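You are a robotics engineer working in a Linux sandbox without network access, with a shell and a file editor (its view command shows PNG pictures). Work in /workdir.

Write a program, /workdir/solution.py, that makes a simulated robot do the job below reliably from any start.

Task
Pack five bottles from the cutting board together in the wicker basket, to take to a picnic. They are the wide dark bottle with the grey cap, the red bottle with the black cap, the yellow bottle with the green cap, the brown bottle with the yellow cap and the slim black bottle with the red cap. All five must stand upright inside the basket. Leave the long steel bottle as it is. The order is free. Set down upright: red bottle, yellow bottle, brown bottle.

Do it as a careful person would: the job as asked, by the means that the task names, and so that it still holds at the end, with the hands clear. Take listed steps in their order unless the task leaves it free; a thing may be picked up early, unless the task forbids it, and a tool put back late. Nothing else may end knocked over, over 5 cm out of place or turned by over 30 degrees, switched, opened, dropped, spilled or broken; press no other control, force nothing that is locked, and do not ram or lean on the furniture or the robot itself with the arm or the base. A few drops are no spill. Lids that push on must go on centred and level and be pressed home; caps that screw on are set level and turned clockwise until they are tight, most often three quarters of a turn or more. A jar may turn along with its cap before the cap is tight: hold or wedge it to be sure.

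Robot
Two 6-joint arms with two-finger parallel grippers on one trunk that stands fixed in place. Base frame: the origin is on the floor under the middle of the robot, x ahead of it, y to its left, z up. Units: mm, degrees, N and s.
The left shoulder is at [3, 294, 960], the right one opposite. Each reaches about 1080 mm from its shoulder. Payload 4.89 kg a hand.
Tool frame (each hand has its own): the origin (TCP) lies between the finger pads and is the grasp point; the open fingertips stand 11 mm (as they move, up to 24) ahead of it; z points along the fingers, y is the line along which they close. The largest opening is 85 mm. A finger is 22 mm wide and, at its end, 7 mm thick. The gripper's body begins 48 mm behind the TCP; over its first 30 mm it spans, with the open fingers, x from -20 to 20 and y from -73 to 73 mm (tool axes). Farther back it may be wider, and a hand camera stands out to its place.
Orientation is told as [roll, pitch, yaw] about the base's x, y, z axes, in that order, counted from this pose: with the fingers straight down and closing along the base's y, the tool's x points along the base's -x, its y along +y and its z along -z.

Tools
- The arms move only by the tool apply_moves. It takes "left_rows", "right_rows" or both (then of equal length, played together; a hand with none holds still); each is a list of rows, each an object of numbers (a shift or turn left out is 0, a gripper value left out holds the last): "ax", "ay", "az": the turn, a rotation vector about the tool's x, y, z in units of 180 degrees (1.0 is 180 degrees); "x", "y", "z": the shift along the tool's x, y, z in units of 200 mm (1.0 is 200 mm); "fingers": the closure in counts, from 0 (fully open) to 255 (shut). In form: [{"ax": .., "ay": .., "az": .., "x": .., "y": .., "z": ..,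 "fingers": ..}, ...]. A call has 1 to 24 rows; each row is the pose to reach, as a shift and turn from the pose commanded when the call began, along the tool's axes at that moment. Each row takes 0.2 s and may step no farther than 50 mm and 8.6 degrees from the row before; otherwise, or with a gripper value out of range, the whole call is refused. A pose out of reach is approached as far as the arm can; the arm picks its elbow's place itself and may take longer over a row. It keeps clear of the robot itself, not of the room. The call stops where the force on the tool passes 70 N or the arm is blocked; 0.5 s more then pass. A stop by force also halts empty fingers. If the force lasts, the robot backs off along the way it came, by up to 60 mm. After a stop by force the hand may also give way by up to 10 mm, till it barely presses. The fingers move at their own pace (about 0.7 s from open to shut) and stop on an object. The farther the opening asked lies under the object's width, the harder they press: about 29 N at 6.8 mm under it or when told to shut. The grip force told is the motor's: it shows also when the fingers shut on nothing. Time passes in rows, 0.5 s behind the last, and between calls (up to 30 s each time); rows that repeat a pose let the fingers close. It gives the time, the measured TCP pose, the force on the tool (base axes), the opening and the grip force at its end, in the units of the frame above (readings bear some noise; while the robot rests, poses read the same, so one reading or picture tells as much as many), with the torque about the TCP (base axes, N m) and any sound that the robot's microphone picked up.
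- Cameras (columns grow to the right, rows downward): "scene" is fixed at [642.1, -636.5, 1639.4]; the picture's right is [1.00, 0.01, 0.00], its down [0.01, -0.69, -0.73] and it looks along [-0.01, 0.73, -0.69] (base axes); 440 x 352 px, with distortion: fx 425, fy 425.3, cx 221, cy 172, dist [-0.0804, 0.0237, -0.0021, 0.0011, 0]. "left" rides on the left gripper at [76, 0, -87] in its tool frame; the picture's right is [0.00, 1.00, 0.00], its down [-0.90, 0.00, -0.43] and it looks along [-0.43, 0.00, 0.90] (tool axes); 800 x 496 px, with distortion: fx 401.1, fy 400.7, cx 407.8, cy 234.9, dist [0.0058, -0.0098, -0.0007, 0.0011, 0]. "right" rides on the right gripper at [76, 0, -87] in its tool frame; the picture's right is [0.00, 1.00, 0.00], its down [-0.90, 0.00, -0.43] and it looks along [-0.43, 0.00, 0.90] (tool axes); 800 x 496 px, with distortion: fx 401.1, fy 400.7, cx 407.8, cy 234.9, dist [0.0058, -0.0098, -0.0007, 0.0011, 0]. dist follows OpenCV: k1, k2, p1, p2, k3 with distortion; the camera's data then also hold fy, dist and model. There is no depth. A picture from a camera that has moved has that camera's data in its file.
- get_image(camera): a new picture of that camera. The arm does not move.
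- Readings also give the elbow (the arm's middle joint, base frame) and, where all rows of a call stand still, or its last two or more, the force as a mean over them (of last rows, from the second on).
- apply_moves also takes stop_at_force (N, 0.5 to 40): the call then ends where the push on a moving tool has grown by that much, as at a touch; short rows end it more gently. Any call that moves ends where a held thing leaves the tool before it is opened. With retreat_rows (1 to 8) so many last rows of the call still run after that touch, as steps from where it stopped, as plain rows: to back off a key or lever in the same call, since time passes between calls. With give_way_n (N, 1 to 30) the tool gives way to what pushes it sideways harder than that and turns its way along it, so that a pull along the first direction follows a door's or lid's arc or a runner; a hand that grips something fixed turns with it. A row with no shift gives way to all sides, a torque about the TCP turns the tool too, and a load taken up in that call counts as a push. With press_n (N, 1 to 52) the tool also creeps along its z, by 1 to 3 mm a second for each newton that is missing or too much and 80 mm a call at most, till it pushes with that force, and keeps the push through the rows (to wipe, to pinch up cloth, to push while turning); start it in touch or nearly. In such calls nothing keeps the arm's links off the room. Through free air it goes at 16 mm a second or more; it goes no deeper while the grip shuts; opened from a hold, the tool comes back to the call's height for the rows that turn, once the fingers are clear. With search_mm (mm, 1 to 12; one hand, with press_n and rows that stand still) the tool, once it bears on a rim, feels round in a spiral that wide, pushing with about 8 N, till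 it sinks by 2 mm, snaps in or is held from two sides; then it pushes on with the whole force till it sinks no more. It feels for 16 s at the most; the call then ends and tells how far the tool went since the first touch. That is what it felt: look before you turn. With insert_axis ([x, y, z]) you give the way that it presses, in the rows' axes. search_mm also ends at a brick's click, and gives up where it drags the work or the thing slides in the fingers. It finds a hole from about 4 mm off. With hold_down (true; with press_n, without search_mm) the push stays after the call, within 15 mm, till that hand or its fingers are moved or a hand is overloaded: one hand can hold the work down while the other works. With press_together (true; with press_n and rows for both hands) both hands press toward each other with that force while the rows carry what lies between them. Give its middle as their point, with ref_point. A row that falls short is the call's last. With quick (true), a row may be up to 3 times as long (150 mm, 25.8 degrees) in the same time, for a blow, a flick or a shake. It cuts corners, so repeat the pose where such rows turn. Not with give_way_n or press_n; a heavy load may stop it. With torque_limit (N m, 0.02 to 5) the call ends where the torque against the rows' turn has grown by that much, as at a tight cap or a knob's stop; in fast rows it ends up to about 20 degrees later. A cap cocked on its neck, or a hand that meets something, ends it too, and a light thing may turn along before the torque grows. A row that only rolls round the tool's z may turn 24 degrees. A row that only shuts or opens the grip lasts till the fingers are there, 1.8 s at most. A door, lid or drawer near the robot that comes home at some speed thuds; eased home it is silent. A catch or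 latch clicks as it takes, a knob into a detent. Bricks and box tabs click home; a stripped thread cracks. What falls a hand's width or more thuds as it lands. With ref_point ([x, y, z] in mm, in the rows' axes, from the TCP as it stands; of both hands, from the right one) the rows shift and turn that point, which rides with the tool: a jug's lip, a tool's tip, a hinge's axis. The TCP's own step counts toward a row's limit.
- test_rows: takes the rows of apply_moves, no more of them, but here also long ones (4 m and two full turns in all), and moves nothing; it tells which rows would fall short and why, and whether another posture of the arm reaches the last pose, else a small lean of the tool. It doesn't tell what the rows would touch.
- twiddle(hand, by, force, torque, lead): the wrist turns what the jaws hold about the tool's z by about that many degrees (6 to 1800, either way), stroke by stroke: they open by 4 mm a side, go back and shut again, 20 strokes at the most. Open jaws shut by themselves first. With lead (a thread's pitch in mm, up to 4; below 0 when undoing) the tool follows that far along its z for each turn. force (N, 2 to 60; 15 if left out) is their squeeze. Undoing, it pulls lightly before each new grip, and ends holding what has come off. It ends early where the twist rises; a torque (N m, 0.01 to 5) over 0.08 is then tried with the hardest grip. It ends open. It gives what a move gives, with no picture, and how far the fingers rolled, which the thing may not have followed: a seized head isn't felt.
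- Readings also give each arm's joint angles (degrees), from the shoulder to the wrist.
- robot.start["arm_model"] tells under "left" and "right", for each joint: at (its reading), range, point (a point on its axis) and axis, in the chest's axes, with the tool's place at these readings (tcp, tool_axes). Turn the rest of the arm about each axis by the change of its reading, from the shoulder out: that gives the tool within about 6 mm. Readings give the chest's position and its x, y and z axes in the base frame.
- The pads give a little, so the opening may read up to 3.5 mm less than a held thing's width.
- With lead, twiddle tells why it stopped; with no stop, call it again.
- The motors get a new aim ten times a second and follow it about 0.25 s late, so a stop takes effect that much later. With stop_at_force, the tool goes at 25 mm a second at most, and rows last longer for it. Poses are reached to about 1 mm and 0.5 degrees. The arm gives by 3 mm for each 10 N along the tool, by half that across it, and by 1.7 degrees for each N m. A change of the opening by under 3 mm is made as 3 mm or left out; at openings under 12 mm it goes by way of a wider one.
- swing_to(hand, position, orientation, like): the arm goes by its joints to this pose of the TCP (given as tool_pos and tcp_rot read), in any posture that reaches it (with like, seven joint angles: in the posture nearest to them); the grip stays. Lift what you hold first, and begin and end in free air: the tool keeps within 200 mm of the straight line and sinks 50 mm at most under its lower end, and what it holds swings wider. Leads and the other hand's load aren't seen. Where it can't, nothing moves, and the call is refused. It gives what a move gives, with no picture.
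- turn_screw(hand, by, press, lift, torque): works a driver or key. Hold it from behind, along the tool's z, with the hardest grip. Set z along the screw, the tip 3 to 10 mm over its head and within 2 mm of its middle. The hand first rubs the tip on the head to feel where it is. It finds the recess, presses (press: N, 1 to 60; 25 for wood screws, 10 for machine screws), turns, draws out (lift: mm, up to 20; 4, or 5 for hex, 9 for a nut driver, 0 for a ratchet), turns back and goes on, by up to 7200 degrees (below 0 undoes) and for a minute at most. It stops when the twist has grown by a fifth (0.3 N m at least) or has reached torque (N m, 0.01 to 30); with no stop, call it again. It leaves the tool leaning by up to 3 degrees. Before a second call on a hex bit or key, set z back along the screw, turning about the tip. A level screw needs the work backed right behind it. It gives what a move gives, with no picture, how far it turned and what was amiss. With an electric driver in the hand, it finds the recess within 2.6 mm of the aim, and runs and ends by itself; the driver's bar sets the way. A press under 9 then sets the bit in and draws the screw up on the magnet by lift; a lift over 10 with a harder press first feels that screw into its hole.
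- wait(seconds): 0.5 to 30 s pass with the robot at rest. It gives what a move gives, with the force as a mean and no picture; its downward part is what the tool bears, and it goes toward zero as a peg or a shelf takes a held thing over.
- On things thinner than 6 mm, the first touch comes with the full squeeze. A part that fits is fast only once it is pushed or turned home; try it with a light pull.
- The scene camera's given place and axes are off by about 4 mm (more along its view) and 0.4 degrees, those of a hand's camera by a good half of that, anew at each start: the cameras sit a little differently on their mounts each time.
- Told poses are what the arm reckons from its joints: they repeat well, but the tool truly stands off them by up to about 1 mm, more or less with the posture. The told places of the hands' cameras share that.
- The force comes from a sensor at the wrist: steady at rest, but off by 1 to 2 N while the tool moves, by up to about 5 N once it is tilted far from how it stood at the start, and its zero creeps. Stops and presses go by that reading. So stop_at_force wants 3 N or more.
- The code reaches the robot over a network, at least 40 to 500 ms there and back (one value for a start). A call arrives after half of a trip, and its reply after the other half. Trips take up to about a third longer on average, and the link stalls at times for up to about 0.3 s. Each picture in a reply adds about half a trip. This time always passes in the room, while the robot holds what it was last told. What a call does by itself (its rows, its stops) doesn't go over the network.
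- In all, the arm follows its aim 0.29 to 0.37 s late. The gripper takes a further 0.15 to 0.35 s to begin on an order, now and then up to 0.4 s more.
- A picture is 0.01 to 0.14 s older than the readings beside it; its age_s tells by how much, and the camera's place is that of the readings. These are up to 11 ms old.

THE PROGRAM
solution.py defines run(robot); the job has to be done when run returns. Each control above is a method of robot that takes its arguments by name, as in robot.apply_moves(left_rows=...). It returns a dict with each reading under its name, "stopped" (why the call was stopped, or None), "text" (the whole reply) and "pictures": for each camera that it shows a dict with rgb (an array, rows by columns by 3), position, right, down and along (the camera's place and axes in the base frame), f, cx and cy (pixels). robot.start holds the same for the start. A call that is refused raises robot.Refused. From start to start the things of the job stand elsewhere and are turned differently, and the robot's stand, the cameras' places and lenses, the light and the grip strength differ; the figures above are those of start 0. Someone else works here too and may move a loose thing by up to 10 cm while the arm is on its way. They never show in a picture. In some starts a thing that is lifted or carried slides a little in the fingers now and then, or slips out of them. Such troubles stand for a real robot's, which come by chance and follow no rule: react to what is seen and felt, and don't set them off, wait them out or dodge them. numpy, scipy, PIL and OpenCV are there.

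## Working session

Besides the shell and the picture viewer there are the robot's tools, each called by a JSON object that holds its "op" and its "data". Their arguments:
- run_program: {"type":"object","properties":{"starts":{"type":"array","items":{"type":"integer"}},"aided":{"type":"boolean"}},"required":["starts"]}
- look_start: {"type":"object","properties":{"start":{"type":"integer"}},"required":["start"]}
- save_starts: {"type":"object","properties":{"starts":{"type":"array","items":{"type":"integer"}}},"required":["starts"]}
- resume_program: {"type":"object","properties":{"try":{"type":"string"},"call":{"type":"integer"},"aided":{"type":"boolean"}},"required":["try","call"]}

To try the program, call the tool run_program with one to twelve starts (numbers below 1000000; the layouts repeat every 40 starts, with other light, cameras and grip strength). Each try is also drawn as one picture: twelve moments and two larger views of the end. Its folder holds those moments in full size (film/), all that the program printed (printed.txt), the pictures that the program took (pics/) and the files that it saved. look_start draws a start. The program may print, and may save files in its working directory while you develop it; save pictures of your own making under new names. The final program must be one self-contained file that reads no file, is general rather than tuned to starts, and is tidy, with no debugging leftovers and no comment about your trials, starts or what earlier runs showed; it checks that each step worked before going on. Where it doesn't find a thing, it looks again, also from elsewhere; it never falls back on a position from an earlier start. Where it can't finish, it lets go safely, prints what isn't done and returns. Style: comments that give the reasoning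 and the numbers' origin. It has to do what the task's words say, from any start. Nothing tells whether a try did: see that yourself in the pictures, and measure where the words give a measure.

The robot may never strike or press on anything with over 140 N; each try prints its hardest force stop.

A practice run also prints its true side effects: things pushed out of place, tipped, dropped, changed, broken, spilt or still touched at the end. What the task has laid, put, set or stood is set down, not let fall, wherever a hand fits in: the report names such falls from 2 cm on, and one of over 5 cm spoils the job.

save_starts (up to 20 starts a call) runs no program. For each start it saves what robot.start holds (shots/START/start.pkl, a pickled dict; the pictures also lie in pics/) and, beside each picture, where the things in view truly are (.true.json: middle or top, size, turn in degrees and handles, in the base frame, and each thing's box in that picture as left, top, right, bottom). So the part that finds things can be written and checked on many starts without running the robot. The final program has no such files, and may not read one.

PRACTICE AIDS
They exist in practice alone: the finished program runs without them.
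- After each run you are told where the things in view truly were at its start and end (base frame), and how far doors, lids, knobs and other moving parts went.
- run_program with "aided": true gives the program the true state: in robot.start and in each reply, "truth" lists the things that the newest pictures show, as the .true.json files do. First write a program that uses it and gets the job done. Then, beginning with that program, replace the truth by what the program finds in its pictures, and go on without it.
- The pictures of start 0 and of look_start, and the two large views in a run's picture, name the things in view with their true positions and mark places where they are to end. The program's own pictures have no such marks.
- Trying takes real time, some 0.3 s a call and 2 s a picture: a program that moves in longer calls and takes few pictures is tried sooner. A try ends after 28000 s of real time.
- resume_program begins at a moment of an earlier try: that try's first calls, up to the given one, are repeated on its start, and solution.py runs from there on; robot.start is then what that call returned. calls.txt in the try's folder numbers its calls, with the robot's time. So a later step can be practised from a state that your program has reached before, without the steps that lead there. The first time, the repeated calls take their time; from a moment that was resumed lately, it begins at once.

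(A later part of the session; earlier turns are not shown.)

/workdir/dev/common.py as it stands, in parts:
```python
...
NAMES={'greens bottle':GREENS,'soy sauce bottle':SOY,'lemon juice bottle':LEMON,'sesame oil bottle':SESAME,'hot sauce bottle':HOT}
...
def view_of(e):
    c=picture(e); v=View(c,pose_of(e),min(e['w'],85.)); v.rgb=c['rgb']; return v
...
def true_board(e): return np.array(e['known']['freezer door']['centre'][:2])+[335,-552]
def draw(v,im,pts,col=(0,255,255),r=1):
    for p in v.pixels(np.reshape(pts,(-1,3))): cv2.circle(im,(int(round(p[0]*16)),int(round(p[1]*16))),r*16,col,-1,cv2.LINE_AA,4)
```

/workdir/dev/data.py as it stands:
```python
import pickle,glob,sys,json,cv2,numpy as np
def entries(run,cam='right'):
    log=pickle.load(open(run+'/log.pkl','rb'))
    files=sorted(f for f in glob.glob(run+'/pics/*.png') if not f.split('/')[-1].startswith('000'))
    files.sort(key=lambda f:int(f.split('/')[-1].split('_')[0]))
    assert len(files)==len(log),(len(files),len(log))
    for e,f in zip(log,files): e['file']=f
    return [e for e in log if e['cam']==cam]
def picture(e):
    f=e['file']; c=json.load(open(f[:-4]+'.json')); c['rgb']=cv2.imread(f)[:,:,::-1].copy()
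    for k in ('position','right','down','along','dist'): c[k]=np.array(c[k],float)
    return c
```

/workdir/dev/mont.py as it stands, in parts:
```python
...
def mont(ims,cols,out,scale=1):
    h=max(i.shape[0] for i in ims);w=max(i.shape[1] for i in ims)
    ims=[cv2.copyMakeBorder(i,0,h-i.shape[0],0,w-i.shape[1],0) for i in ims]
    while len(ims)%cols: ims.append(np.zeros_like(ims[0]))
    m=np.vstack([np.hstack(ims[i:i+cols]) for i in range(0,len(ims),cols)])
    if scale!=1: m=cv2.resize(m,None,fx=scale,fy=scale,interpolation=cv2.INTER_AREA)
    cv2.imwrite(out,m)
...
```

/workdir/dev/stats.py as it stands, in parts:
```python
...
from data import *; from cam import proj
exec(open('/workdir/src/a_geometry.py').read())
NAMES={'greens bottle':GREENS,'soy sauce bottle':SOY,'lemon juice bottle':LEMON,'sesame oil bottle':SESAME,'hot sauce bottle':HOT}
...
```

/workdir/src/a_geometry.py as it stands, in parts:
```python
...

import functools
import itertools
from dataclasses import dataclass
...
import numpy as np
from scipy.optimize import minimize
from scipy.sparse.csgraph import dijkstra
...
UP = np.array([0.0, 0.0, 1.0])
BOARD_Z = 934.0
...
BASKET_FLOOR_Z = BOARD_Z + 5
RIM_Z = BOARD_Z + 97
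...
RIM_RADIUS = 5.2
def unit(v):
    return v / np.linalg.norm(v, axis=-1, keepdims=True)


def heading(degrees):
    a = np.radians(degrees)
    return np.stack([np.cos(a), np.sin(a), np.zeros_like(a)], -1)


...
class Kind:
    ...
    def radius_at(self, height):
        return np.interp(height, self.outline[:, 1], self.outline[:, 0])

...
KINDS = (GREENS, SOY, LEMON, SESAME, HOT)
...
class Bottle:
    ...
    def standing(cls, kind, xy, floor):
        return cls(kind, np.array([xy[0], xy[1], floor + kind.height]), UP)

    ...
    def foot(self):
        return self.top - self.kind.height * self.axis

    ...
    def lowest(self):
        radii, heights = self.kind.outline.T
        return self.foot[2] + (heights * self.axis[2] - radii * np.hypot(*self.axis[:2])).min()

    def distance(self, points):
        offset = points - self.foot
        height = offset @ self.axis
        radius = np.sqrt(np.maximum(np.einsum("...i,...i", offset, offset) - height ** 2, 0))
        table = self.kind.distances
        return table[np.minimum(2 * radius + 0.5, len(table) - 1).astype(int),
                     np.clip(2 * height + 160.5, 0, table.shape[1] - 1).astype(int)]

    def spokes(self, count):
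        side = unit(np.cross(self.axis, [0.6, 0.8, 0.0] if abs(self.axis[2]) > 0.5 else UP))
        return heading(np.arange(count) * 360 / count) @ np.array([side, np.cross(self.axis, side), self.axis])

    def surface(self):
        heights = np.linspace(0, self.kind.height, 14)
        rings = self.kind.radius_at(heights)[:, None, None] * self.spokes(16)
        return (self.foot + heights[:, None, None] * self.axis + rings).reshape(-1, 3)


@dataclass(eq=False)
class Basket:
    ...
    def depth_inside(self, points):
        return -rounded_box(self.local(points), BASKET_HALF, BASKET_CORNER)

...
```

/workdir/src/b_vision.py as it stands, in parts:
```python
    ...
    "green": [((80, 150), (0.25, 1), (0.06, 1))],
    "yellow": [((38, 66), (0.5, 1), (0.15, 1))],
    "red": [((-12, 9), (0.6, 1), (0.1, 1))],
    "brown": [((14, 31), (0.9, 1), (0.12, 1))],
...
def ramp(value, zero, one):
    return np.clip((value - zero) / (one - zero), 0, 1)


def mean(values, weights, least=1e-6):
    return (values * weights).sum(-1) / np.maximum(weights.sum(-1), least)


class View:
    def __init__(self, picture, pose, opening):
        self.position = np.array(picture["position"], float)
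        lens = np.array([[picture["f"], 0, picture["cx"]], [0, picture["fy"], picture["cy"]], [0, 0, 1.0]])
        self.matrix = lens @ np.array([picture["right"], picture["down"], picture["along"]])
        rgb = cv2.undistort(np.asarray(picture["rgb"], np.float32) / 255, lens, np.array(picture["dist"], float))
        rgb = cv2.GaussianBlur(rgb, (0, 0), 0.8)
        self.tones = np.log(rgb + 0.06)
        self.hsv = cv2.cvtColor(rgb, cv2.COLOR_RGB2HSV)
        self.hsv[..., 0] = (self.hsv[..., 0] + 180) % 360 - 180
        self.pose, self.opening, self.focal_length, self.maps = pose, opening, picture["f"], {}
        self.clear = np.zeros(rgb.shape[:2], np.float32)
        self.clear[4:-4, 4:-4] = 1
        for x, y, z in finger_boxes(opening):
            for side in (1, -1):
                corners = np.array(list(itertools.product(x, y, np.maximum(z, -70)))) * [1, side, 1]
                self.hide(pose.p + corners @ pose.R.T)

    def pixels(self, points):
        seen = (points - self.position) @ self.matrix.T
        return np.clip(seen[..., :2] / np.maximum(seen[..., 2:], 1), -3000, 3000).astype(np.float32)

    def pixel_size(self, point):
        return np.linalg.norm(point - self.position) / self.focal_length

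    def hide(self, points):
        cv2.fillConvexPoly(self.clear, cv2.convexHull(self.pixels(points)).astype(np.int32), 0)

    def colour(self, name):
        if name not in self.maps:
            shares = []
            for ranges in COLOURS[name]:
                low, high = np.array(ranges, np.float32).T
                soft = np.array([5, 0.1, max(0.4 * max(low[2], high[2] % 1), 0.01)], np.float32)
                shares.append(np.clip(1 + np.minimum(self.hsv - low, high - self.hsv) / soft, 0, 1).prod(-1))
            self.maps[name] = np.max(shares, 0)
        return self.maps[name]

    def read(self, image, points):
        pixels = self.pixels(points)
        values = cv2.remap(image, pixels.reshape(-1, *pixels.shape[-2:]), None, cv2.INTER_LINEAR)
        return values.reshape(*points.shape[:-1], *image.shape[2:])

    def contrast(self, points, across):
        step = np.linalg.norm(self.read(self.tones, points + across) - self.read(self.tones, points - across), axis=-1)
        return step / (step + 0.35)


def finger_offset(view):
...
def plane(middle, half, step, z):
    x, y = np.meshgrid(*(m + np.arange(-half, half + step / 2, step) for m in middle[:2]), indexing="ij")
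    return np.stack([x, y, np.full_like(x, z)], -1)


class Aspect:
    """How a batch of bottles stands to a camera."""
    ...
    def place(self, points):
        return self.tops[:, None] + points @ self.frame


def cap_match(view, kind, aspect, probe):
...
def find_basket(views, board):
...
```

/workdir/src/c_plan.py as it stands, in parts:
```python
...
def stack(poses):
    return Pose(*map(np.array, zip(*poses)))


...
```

View /workdir/dev/o.png

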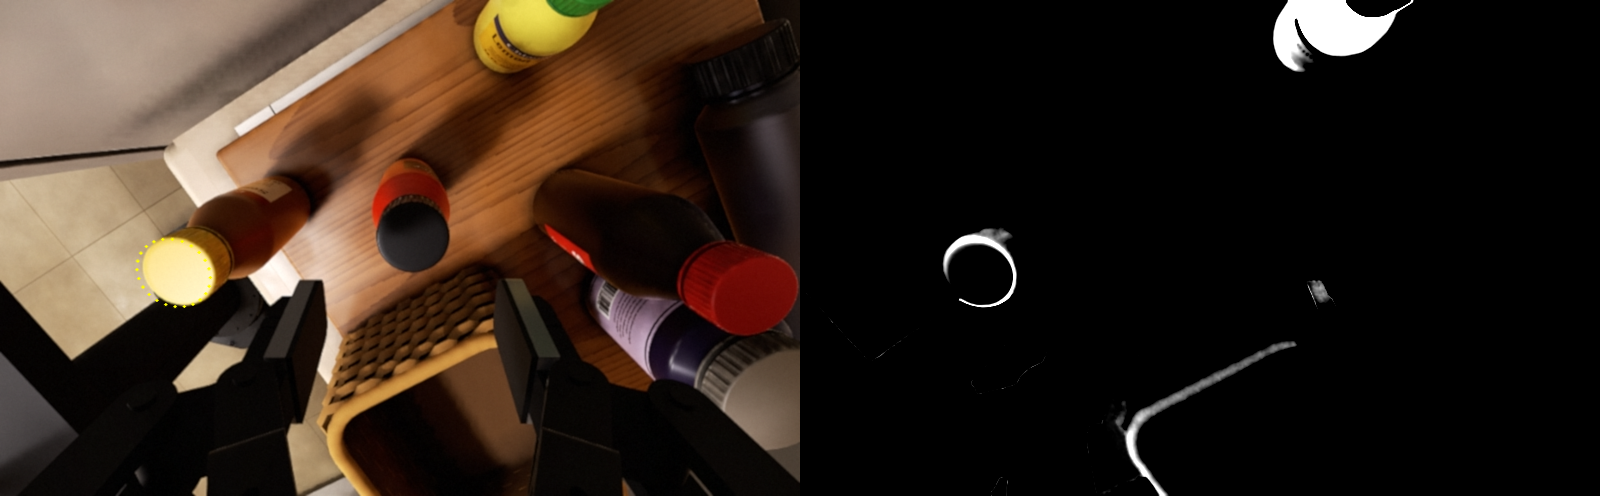

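```bash
cd /workdir && python - <<'E'
s=open('/workdir/src/b_vision.py').read()
s=s.replace('''"yellow": [((38, 66), (0.5, 1), (0.15, 1))],''','''"yellow": [((38, 66), (0.5, 1), (0.15, 1)), ((42, 66), (0.26, 1), (0.95, 1))],''')
s=s.replace('''"red": [((-12, 9), (0.6, 1), (0.1, 1))],''','''"red": [((-12, 9), (0.6, 1), (0.1, 1)), ((-12, 7), (0.3, 1), (0.8, 1))],''')
s=s.replace("soft = np.array([5, 0.1, max(0.4 * max(low[2], high[2] % 1), 0.01)], np.float32)","soft = np.array([5, 0.1, np.clip(0.4 * max(low[2], high[2] % 1), 0.01, 0.15)], np.float32)")
s=s.replace('''        self.clear = np.zeros(rgb.shape[:2], np.float32)
        self.clear[4:-4, 4:-4] = 1
''','''        self.depth = np.zeros(rgb.shape[:2], np.float32)
        self.depth[4:-4, 4:-4] = 2000
''')
s=s.replace('''        cv2.fillConvexPoly(self.clear, cv2.convexHull(self.pixels(points)).astype(np.int32), 0)
''','''        cv2.fillConvexPoly(self.depth, cv2.convexHull(self.pixels(points)).astype(np.int32), 0)

    def among(self, things):
        view = copy.copy(self)
        view.depth = np.full_like(self.depth, 2000)
        points = np.vstack([np.empty((0, 3)), *(thing.surface() for thing in things)])
        distances = np.linalg.norm(points - self.position, axis=1)
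        order = np.argsort(-distances)
        for pixel, distance in zip(self.pixels(points[order]).astype(int).tolist(), distances[order]):
            cv2.circle(view.depth, pixel, int(6 * self.focal_length / distance), distance, -1)
        view.depth = np.minimum(view.depth, self.depth)
        return view

    def shows(self, points):
        return 1.0 * (self.read(self.depth, points) > np.linalg.norm(points - self.position, axis=-1) - 15)
''')
import re
s=re.sub(r"view\.read\(view\.clear, ","view.shows(",s)
s+='''

def wall_match(view, kind, aspect, probe):
    heights = np.tile(np.linspace(0.06, 0.94, 12) * (kind.height - kind.cap_height), 2)
    radii = kind.radius_at(heights)
    ahead = np.minimum(radii / np.maximum(aspect.camera[..., 0], 1), 1)
    outward = np.stack([ahead, np.repeat([1, -1], 12) * np.sqrt(1 - ahead ** 2), 0 * ahead], -1)
    points = aspect.place(radii[:, None] * outward + (heights - kind.height)[:, None] * UP)
    seen = view.shows(points) * (ahead < 0.8)
    return mean(view.contrast(points, probe * outward @ aspect.frame), seen), seen.mean(-1)


def fill_match(view, kind, aspect):
    angle, height = (a.ravel() for a in np.meshgrid([-55.0, -20, 20, 55], np.linspace(0.06, 0.8, 8) * kind.height))
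    points = aspect.place(kind.radius_at(height)[:, None] * heading(angle) + (height - kind.height)[:, None] * UP)
    seen = view.shows(points)
    return mean(view.read(view.colour(kind.body_colour), points), seen), seen.mean(-1)


def pose_match(views, kind, tops, axes, probe):
    parts = []
    for view in views:
        aspect = Aspect(view, tops, axes)
        step = max(probe, 1.5 * view.pixel_size(tops[0]))
        parts.append([cap_match(view, kind, aspect, step), wall_match(view, kind, aspect, step), fill_match(view, kind, aspect)])
    scores, seen = np.transpose(parts, (2, 1, 3, 0))
    cap, wall, fill = mean(scores, seen, 0.3 * len(views))
    return np.sqrt(cap * (0.15 + wall)) * (0.5 + 0.5 * ramp(fill, 0, 0.5) + 0.2 * fill)


def implausibility(kind, tops, axes, basket, others):
    heights = np.linspace(kind.radius, kind.height - 12, 6)
    spine = tops[:, None] + (heights - kind.height)[:, None] * axes[:, None]
    gaps = np.min([(thing.distance(spine) - kind.radius_at(heights)).min(-1) for thing in (basket, *others)], 0)
    floor = np.where(basket.depth_inside(tops - kind.height * axes) > 0, BASKET_FLOOR_Z, BOARD_Z)
    lowest = Bottle(kind, tops, axes).lowest - floor
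    lean = np.degrees(np.arccos(axes[:, 2]))
    unpropped = np.minimum(np.minimum(lean, np.abs(lean - 90)), np.maximum(gaps - 2, 0))
    return 0.012 * np.maximum(-gaps - 3, 0) + 0.006 * (np.minimum(np.abs(lowest), 20) + np.minimum(unpropped, 15))


def fit_pose(views, guess, basket, others, spread=1.0):
    random = np.random.default_rng(0)
    kind, middle, axis = guess.kind, guess.top - 0.25 * guess.kind.height * guess.axis, guess.axis
    for size in spread * np.geomspace(1, 0.06, 9):
        shifts, turns = random.normal(size=(2, 200, 3)) * size * np.linspace(0, 1, 200)[:, None] ** 0.5
        axes = unit(axis + 0.16 * turns)
        middles = middle + 7 * shifts
        tops = middles + 0.25 * kind.height * axes
        scores = pose_match(views, kind, tops, axes, 3 * size) - implausibility(kind, tops, axes, basket, others)
        best = np.argsort(-scores)[:4]
        middle, axis = middles[best].mean(0), unit(axes[best].mean(0))
    return Bottle(kind, middle + 0.25 * kind.height * axis, axis), scores.max()


def find_any_way_up(views, kind, board, basket, others):
    views = [view.among([basket, *others]) for view in views]
    step = 7.0
    cells = np.stack([plane(board, 280, step, z) for z in np.arange(BOARD_Z - 10, BOARD_Z + 200, step)], 2)
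    flat = cells.reshape(len(cells), -1, 3)
    seen = np.stack([view.shows(flat) for view in views], -1)
    cap, body = (mean(np.stack([view.read(view.colour(colour), flat) for view in views], -1), seen, 1.5)
                 .reshape(cells.shape[:3]) for colour in (kind.cap_colour, kind.body_colour))
    cap, body = uniform_filter(cap, 3), uniform_filter(body, 3)
    promise = cap * maximum_filter(body, 15) * (np.min([thing.distance(cells) for thing in (basket, *others)], 0) > 5)
    caps = np.array(np.unravel_index(np.argsort(-promise, None)[:4000], cap.shape)).T
    turns = np.arange(300)
    rise = 1 - turns / 260
    axes = np.sqrt(1 - rise ** 2)[:, None] * heading(137.5 * turns) + rise[:, None] * UP
    along = np.array([0.2, 0.3, 0.45, 0.8]) * kind.height
    spine = caps[:, None, None] - np.round(along[:, None] * axes[:, None] / step).astype(int)
    filled = np.pad(body, 25)[tuple(np.moveaxis(spine + 25, -1, 0))].mean(-1)
    tops = cells[tuple(caps.T)][:, None] + kind.cap_height / 2 * axes
    lowest = Bottle(kind, tops, axes).lowest - BOARD_Z
    scores = cap[tuple(caps.T)][:, None] * (filled + 0.1) * (lowest > -26) * (1 - 0.3 * ramp(lowest, 12, 30))
    which, way = np.unravel_index(np.argsort(-scores, None)[:6000], scores.shape)
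    tops, axes = tops[which, way], axes[way]
    scores = pose_match(views, kind, tops, axes, 4.0) - 0.5 * implausibility(kind, tops, axes, basket, others)
    fits = []
    for _ in range(6):
        best = scores.argmax()
        fits.append(fit_pose(views, Bottle(kind, tops[best], axes[best]), basket, others))
        scores[np.linalg.norm(tops - tops[best], axis=1) + 60 * np.linalg.norm(axes - axes[best], axis=1) < 25] = -9
    return max(fits, key=lambda fit: fit[1])
'''
open('/workdir/src/b_vision.py','w').write(s)
s=open('/workdir/src/a_geometry.py').read()
s=s.replace("import functools\n","import copy\nimport functools\n").replace("from scipy.optimize","from scipy.ndimage import maximum_filter, uniform_filter\nfrom scipy.optimize")
s=s.replace("return self.foot[2] + (heights * self.axis[2] - radii * np.hypot(*self.axis[:2])).min()","rise = self.axis[..., 2:]\n        return self.foot[..., 2] + (heights * rise - radii * np.sqrt(np.maximum(1 - rise ** 2, 0))).min(-1)")
s=s.replace('''    def distance(self, points):
        aside = np.abs(self.depth_inside''','''    def surface(self):
        ring = self.ring(RIM_RADIUS, 72)
        return np.vstack([np.c_[ring, np.full(len(ring), z)] for z in np.arange(RIM_Z, BOARD_Z, -10)])

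    def distance(self, points):
        aside = np.abs(self.depth_inside''')
open('/workdir/src/a_geometry.py','w').write(s)
E
cat > dev/tfall.py <<'E'
import sys,time; sys.path.insert(0,'/workdir/dev')
from common import *
from multiprocessing import Pool
np.set_printoptions(precision=0,suppress=True,linewidth=200)
CASES=[f'010_start{s}' for s in (50,51,52,53,54,55,56,57,58,59,80,81)]+['006_start16','006_start14','006_start17']
def load(r):
    E=entries('/workdir/runs/'+r)
    if r=='006_start17':
        E=[e for e in E if e['p'][2]>1350][-2:]
    else: E=[e for e in E if e['p'][2]>1350][-4:]
    V=[view_of(e) for e in E]; off=np.median([finger_offset(v) for v in V])
    for v in V: v.position-=off*v.pose.R[:,1]
    return E,V
def do(r):
    E,V=load(r); e=E[-1]; board=true_board(e); basket=find_basket(V,board)[0]; out=r; T={NAMES[n]:t for n,t in e['known'].items() if n in NAMES}
    up={k:Bottle.standing(k,t['centre'],basket.floor(np.array(t['centre']))) for k,t in T.items() if t['tilt']<3}
    ims=[v.rgb[:,:,::-1].copy() for v in V]
    for k in KINDS:
        if k in up and not ALL: continue
        t0=time.time(); b,s=find_any_way_up(V,k,board,basket,[o for o in up.values() if o.kind is not k])
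        az=np.degrees(np.arctan2(b.axis[1],b.axis[0]))
        out+=f"\n   {k.name:18s} s {s:.2f} err {b.middle-T[k]['centre']} lean {b.lean:.0f}/{T[k]['tilt']} az {az:.0f} daz {(az-T[k]['yaw'])%180-90:.0f} low {b.lowest-934:.0f} {time.time()-t0:.1f}s"
        for v,im in zip(V,ims): draw(v,im,np.vstack([b.top+k.cap_radius*b.spokes(16),b.foot+k.radius*b.spokes(20),np.linspace(b.top,b.foot,12)]))
    return out,ims[-1][:400,150:650]
ALL=len(sys.argv)>1
if __name__=='__main__':
    ims=[]
    with Pool(2) as p:
        for o,im in p.imap(do,CASES): print(o,flush=True); ims.append(im)
    mont(ims,4,'/workdir/dev/o.png',0.9)
E
OMP_NUM_THREADS=1 python dev/tfall.py
```

```text
010_start50
010_start51
   yellow bottle      s 0.62 err [-2. -1.  0.] lean 90/90 az 66 daz -0 low 0 1.7s
010_start52
   wide dark bottle   s 0.43 err [-93.  55. 229.] lean 28/108 az 138 daz 10 low -10 1.5s
010_start53
   yellow bottle      s 0.86 err [ 2. -1.  2.] lean 31/31 az -176 daz 30 low 0 1.4s
010_start54
010_start55
   brown bottle       s 0.52 err [2. 9. 0.] lean 90/90 az 66 daz 1 low 0 1.3s
010_start56
   yellow bottle      s 0.61 err [-4. -6. -0.] lean 90/90 az 90 daz -0 low -0 1.3s
010_start57
   red bottle         s 0.66 err [13.  6.  2.] lean 88/90 az 87 daz -1 low -0 1.6s
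010_start58
   red bottle         s 0.67 err [2. 2. 2.] lean 95/90 az 63 daz -0 low 0 1.5s
010_start59
   yellow bottle      s 0.89 err [0. 2. 4.] lean 55/56 az -173 daz -7 low 5 1.4s
010_start80
   slim black bottle  s 0.80 err [6. 1. 1.] lean 44/41 az 159 daz -80 low 5 1.4s
   yellow bottle      s 0.86 err [2. 5. 1.] lean 4/4 az -87 daz -36 low 5 1.6s
   red bottle         s 0.74 err [-1.  3.  1.] lean 18/20 az 92 daz -6 low 5 1.4s
010_start81
   brown bottle       s 0.64 err [-2.  4.  1.] lean 90/90 az -85 daz -1 low 5 1.4s
006_start16
   yellow bottle      s 0.58 err [-1. -1. -0.] lean 90/90 az 39 daz 0 low -0 1.5s
006_start14
   wide dark bottle   s 0.83 err [-1. -1.  7.] lean 45/50 az -144 daz 8 low 5 1.4s
006_start17
   slim black bottle  s 0.68 err [ 7.  4. -2.] lean 91/90 az 24 daz 3 low -3 0.9s
```

View /workdir/dev/o.png

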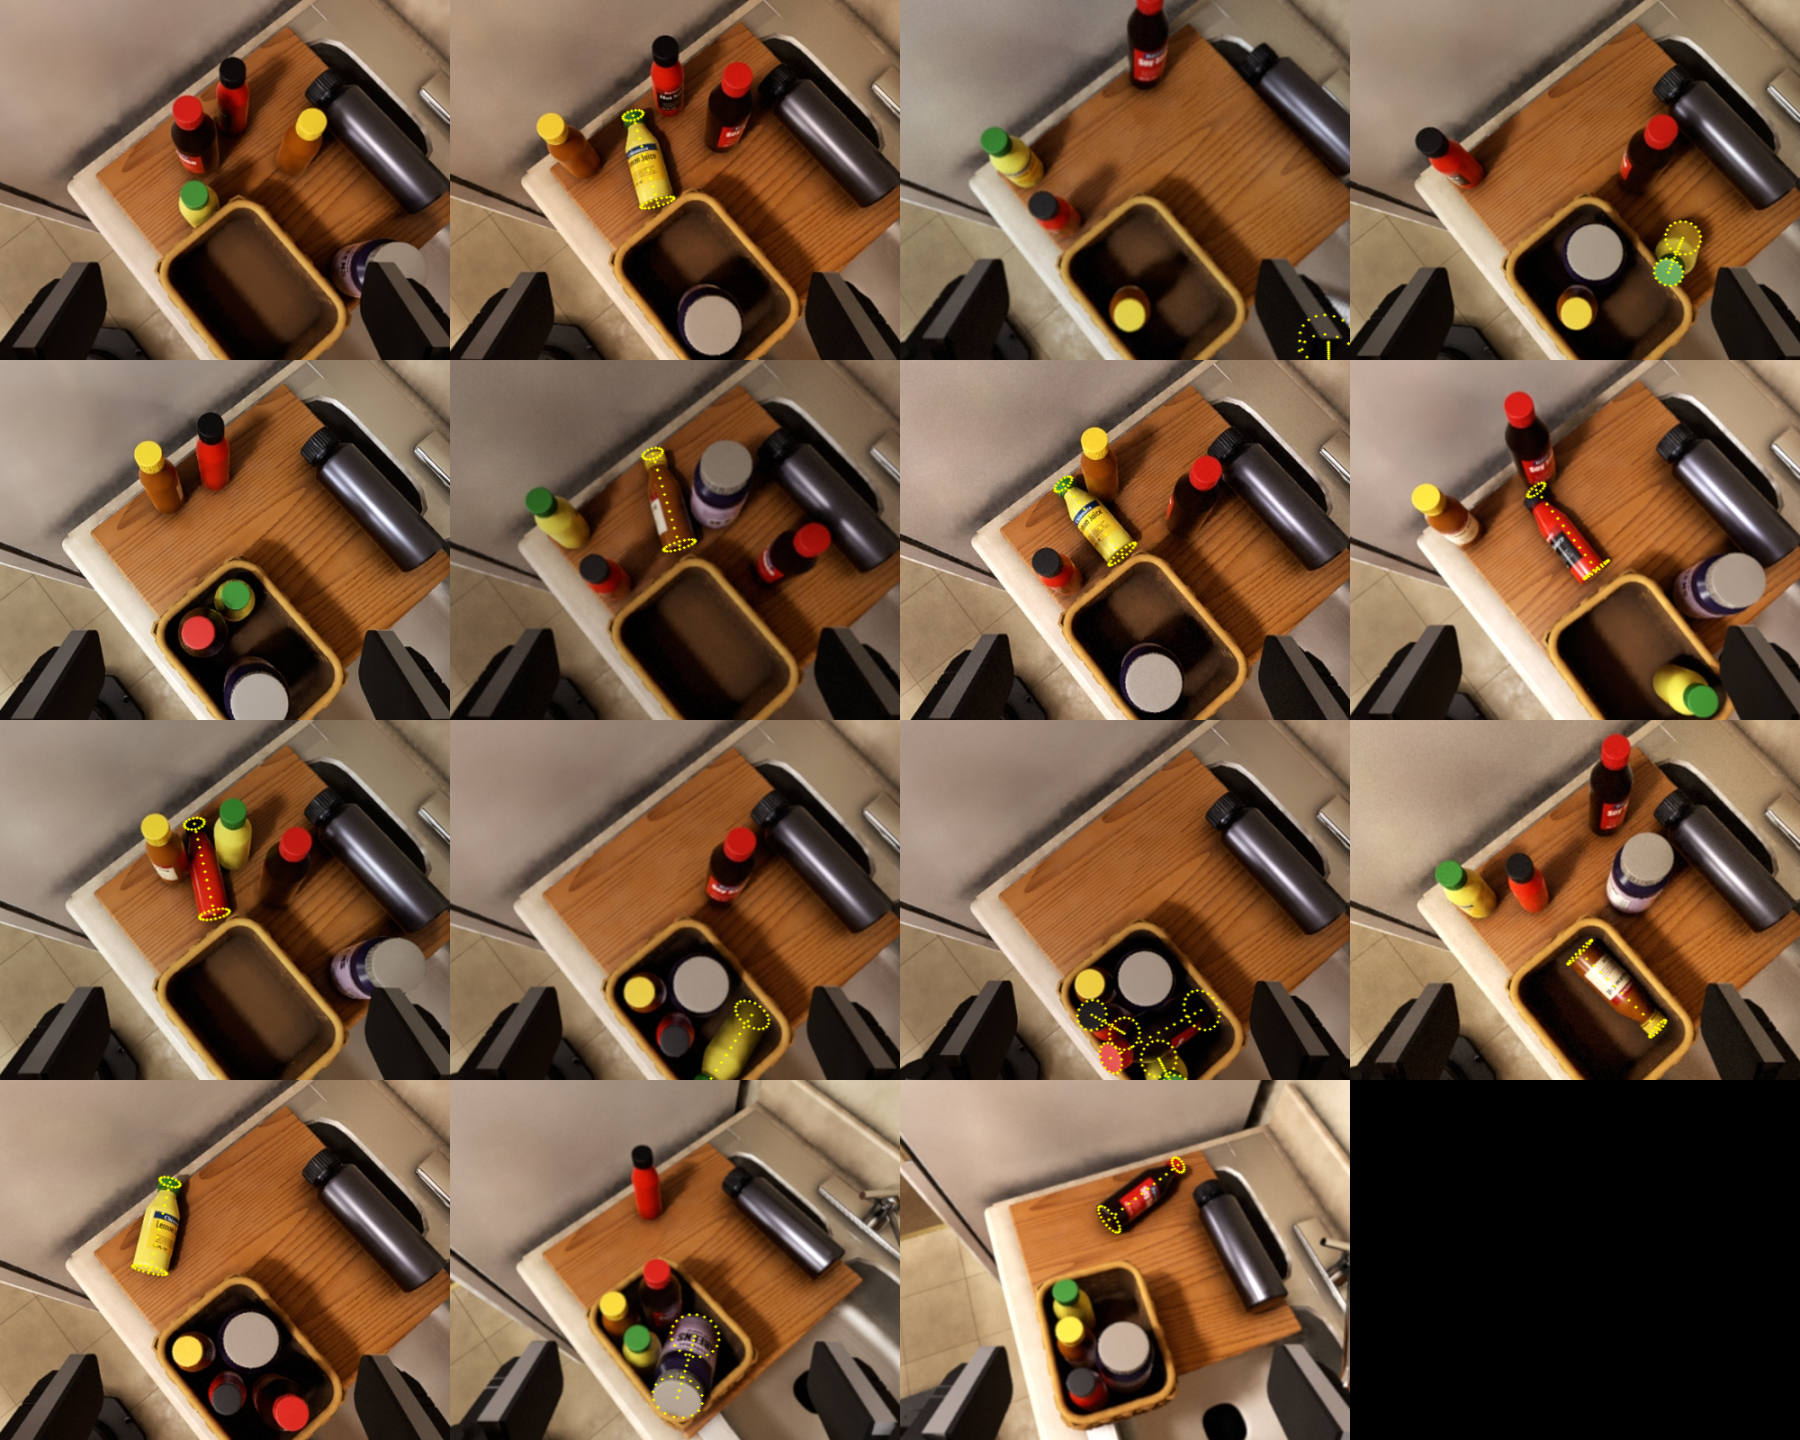

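```bash
cd /workdir && cp dev/o.png dev/o2.png; OMP_NUM_THREADS=1 python dev/tfall.py all | grep -v "lean [0-3]/0" 
```

```text
010_start50
   wide dark bottle   s 0.77 err [9. 5. 6.] lean 8/0 az -166 daz 84 low 0 1.6s
010_start51
   wide dark bottle   s 0.45 err [316.  85. -40.] lean 91/0 az 95 daz -62 low 0 1.6s
   yellow bottle      s 0.62 err [-2. -1.  0.] lean 90/90 az 66 daz -0 low 0 1.5s
010_start52
   wide dark bottle   s 0.43 err [-93.  55. 229.] lean 28/108 az 138 daz 10 low -10 1.4s
010_start53
   yellow bottle      s 0.86 err [ 2. -1.  2.] lean 31/31 az -176 daz 30 low 0 1.5s
010_start54
   wide dark bottle   s 0.49 err [318.  98. -40.] lean 91/0 az 96 daz 75 low 0 1.4s
010_start55
   brown bottle       s 0.52 err [2. 9. 0.] lean 90/90 az 66 daz 1 low 0 1.4s
   red bottle         s 0.78 err [-1.  7.  1.] lean 4/0 az -86 daz -86 low -0 1.5s
010_start56
   wide dark bottle   s 0.48 err [315. 105. -42.] lean 90/0 az -94 daz 2 low -2 1.4s
   yellow bottle      s 0.61 err [-4. -6. -0.] lean 90/90 az 90 daz -0 low -0 1.5s
   red bottle         s 0.83 err [-2.  1.  1.] lean 4/0 az -84 daz -84 low -0 1.6s
010_start57
   wide dark bottle   s 0.80 err [6. 2. 5.] lean 5/0 az -159 daz 87 low 0 1.4s
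   red bottle         s 0.66 err [13.  6.  2.] lean 88/90 az 87 daz -1 low -0 1.5s
010_start58
   red bottle         s 0.67 err [2. 2. 2.] lean 95/90 az 63 daz -0 low 0 1.5s
010_start59
   wide dark bottle   s 0.40 err [251.  63. -40.] lean 90/0 az -78 daz -63 low 0 1.5s
   yellow bottle      s 0.89 err [0. 2. 4.] lean 55/56 az -173 daz -7 low 5 1.4s
   brown bottle       s 0.80 err [-6.  6.  2.] lean 6/0 az -44 daz -22 low 5 1.4s
010_start80
   wide dark bottle   s 0.45 err [274.  56. -39.] lean 89/0 az -91 daz 71 low 0 1.5s
   slim black bottle  s 0.80 err [6. 1. 1.] lean 44/41 az 159 daz -80 low 5 1.5s
   yellow bottle      s 0.86 err [2. 5. 1.] lean 4/4 az -87 daz -36 low 5 1.5s
   brown bottle       s 0.43 err [-3.  5.  1.] lean 7/2 az -6 daz 25 low 5 1.4s
   red bottle         s 0.74 err [-1.  3.  1.] lean 18/20 az 92 daz -6 low 5 1.5s
010_start81
   wide dark bottle   s 0.79 err [6. 7. 8.] lean 11/0 az -146 daz -89 low -0 1.5s
   brown bottle       s 0.64 err [-2.  4.  1.] lean 90/90 az -85 daz -1 low 5 1.5s
006_start16
   wide dark bottle   s 0.47 err [271.  20. -40.] lean 90/0 az 95 daz -49 low 0 1.4s
   yellow bottle      s 0.58 err [-1. -1. -0.] lean 90/90 az 39 daz 0 low -0 1.5s
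   brown bottle       s 0.82 err [-5.  4.  1.] lean 5/0 az -49 daz 85 low 4 1.4s
006_start14
   wide dark bottle   s 0.83 err [-1. -1.  7.] lean 45/50 az -144 daz 8 low 5 1.4s
   yellow bottle      s 0.85 err [4. 5. 5.] lean 4/0 az -131 daz -10 low 8 1.5s
   red bottle         s 0.92 err [ 25.  37. -53.] lean 90/0 az 59 daz 37 low 0 1.5s
006_start17
   wide dark bottle   s 0.42 err [237. 158.  -6.] lean 56/0 az -118 daz -80 low -1 0.8s
   slim black bottle  s 0.68 err [ 7.  4. -2.] lean 91/90 az 24 daz 3 low -3 0.9s
   yellow bottle      s 0.90 err [2. 9. 2.] lean 7/0 az -98 daz 69 low 5 0.9s
```

```bash
cd /workdir && grep truth runs/010_start57/dev.log | tail -4 | cut -c1-150; grep truth runs/010_start55/dev.log | tail -3 | cut -c1-150; cat > dev/t1.py <<'E'
import sys; sys.path.insert(0,'dev')
from common import *
STEEL=Kind('steel','violet','dull',[(35,0),(35,190),(31,203),(24,210),(26,212),(26,237)])
ims=[]
for r in ('010_start59','009_start44','010_start53'):
    E=[e for e in entries('runs/'+r) if e['p'][2]>1350]; e=E[-1]; v=view_of(e); im=v.rgb[:,:,::-1].copy()
    t=e['known']['steel bottle']; c=np.array(e['known']['steel bottle cap']['centre']); a=unit(c-t['centre']); b=Bottle(STEEL,c+12.5*a,a)
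    side=unit(np.cross(a,v.position-b.middle)); h=np.linspace(0,237,40)
    for s in (1,-1): draw(v,im,b.foot+h[:,None]*a+s*STEEL.radius_at(h)[:,None]*side,r=1)
    P=v.pixels(b.middle).astype(int); crop=lambda m: cv2.resize(m[max(P[1]-100,0):P[1]+100,P[0]-110:P[0]+110],None,fx=2,fy=2)
    ims+=[crop(im)]+[crop(cv2.cvtColor((v.colour(c)*255).astype(np.uint8),cv2.COLOR_GRAY2BGR)) for c in ('violet','black','dull')]
mont(ims,4,'dev/o.png')
E
python dev/t1.py
```

```text
      truth hot sauce bottle [823.0, 148.0, 1009.0] -> [823.0, 148.0, 1041.0] tilt 0 yaw -87.0
      truth hot sauce bottle [823.0, 148.0, 1041.0] -> [778.0, 51.0, 1041.0] tilt 1 yaw -67.0
      truth hot sauce bottle [778.0, 51.0, 1041.0] -> [777.0, 50.0, 1130.0] tilt 0 yaw -67.0
      truth hot sauce bottle [777.0, 50.0, 1130.0] -> [790.0, 114.0, 956.0] tilt 90 yaw -2.0
      truth sesame oil bottle [774.0, 30.0, 1130.0] -> [787.0, 102.0, 958.0] tilt 90 yaw 144.0
      truth greens bottle [854.0, 56.0, 1008.0] -> [838.0, 58.0, 1005.0] tilt 0 yaw -159.0
      truth sesame oil bottle [787.0, 102.0, 958.0] -> [781.0, 105.0, 958.0] tilt 90 yaw 155.0
```

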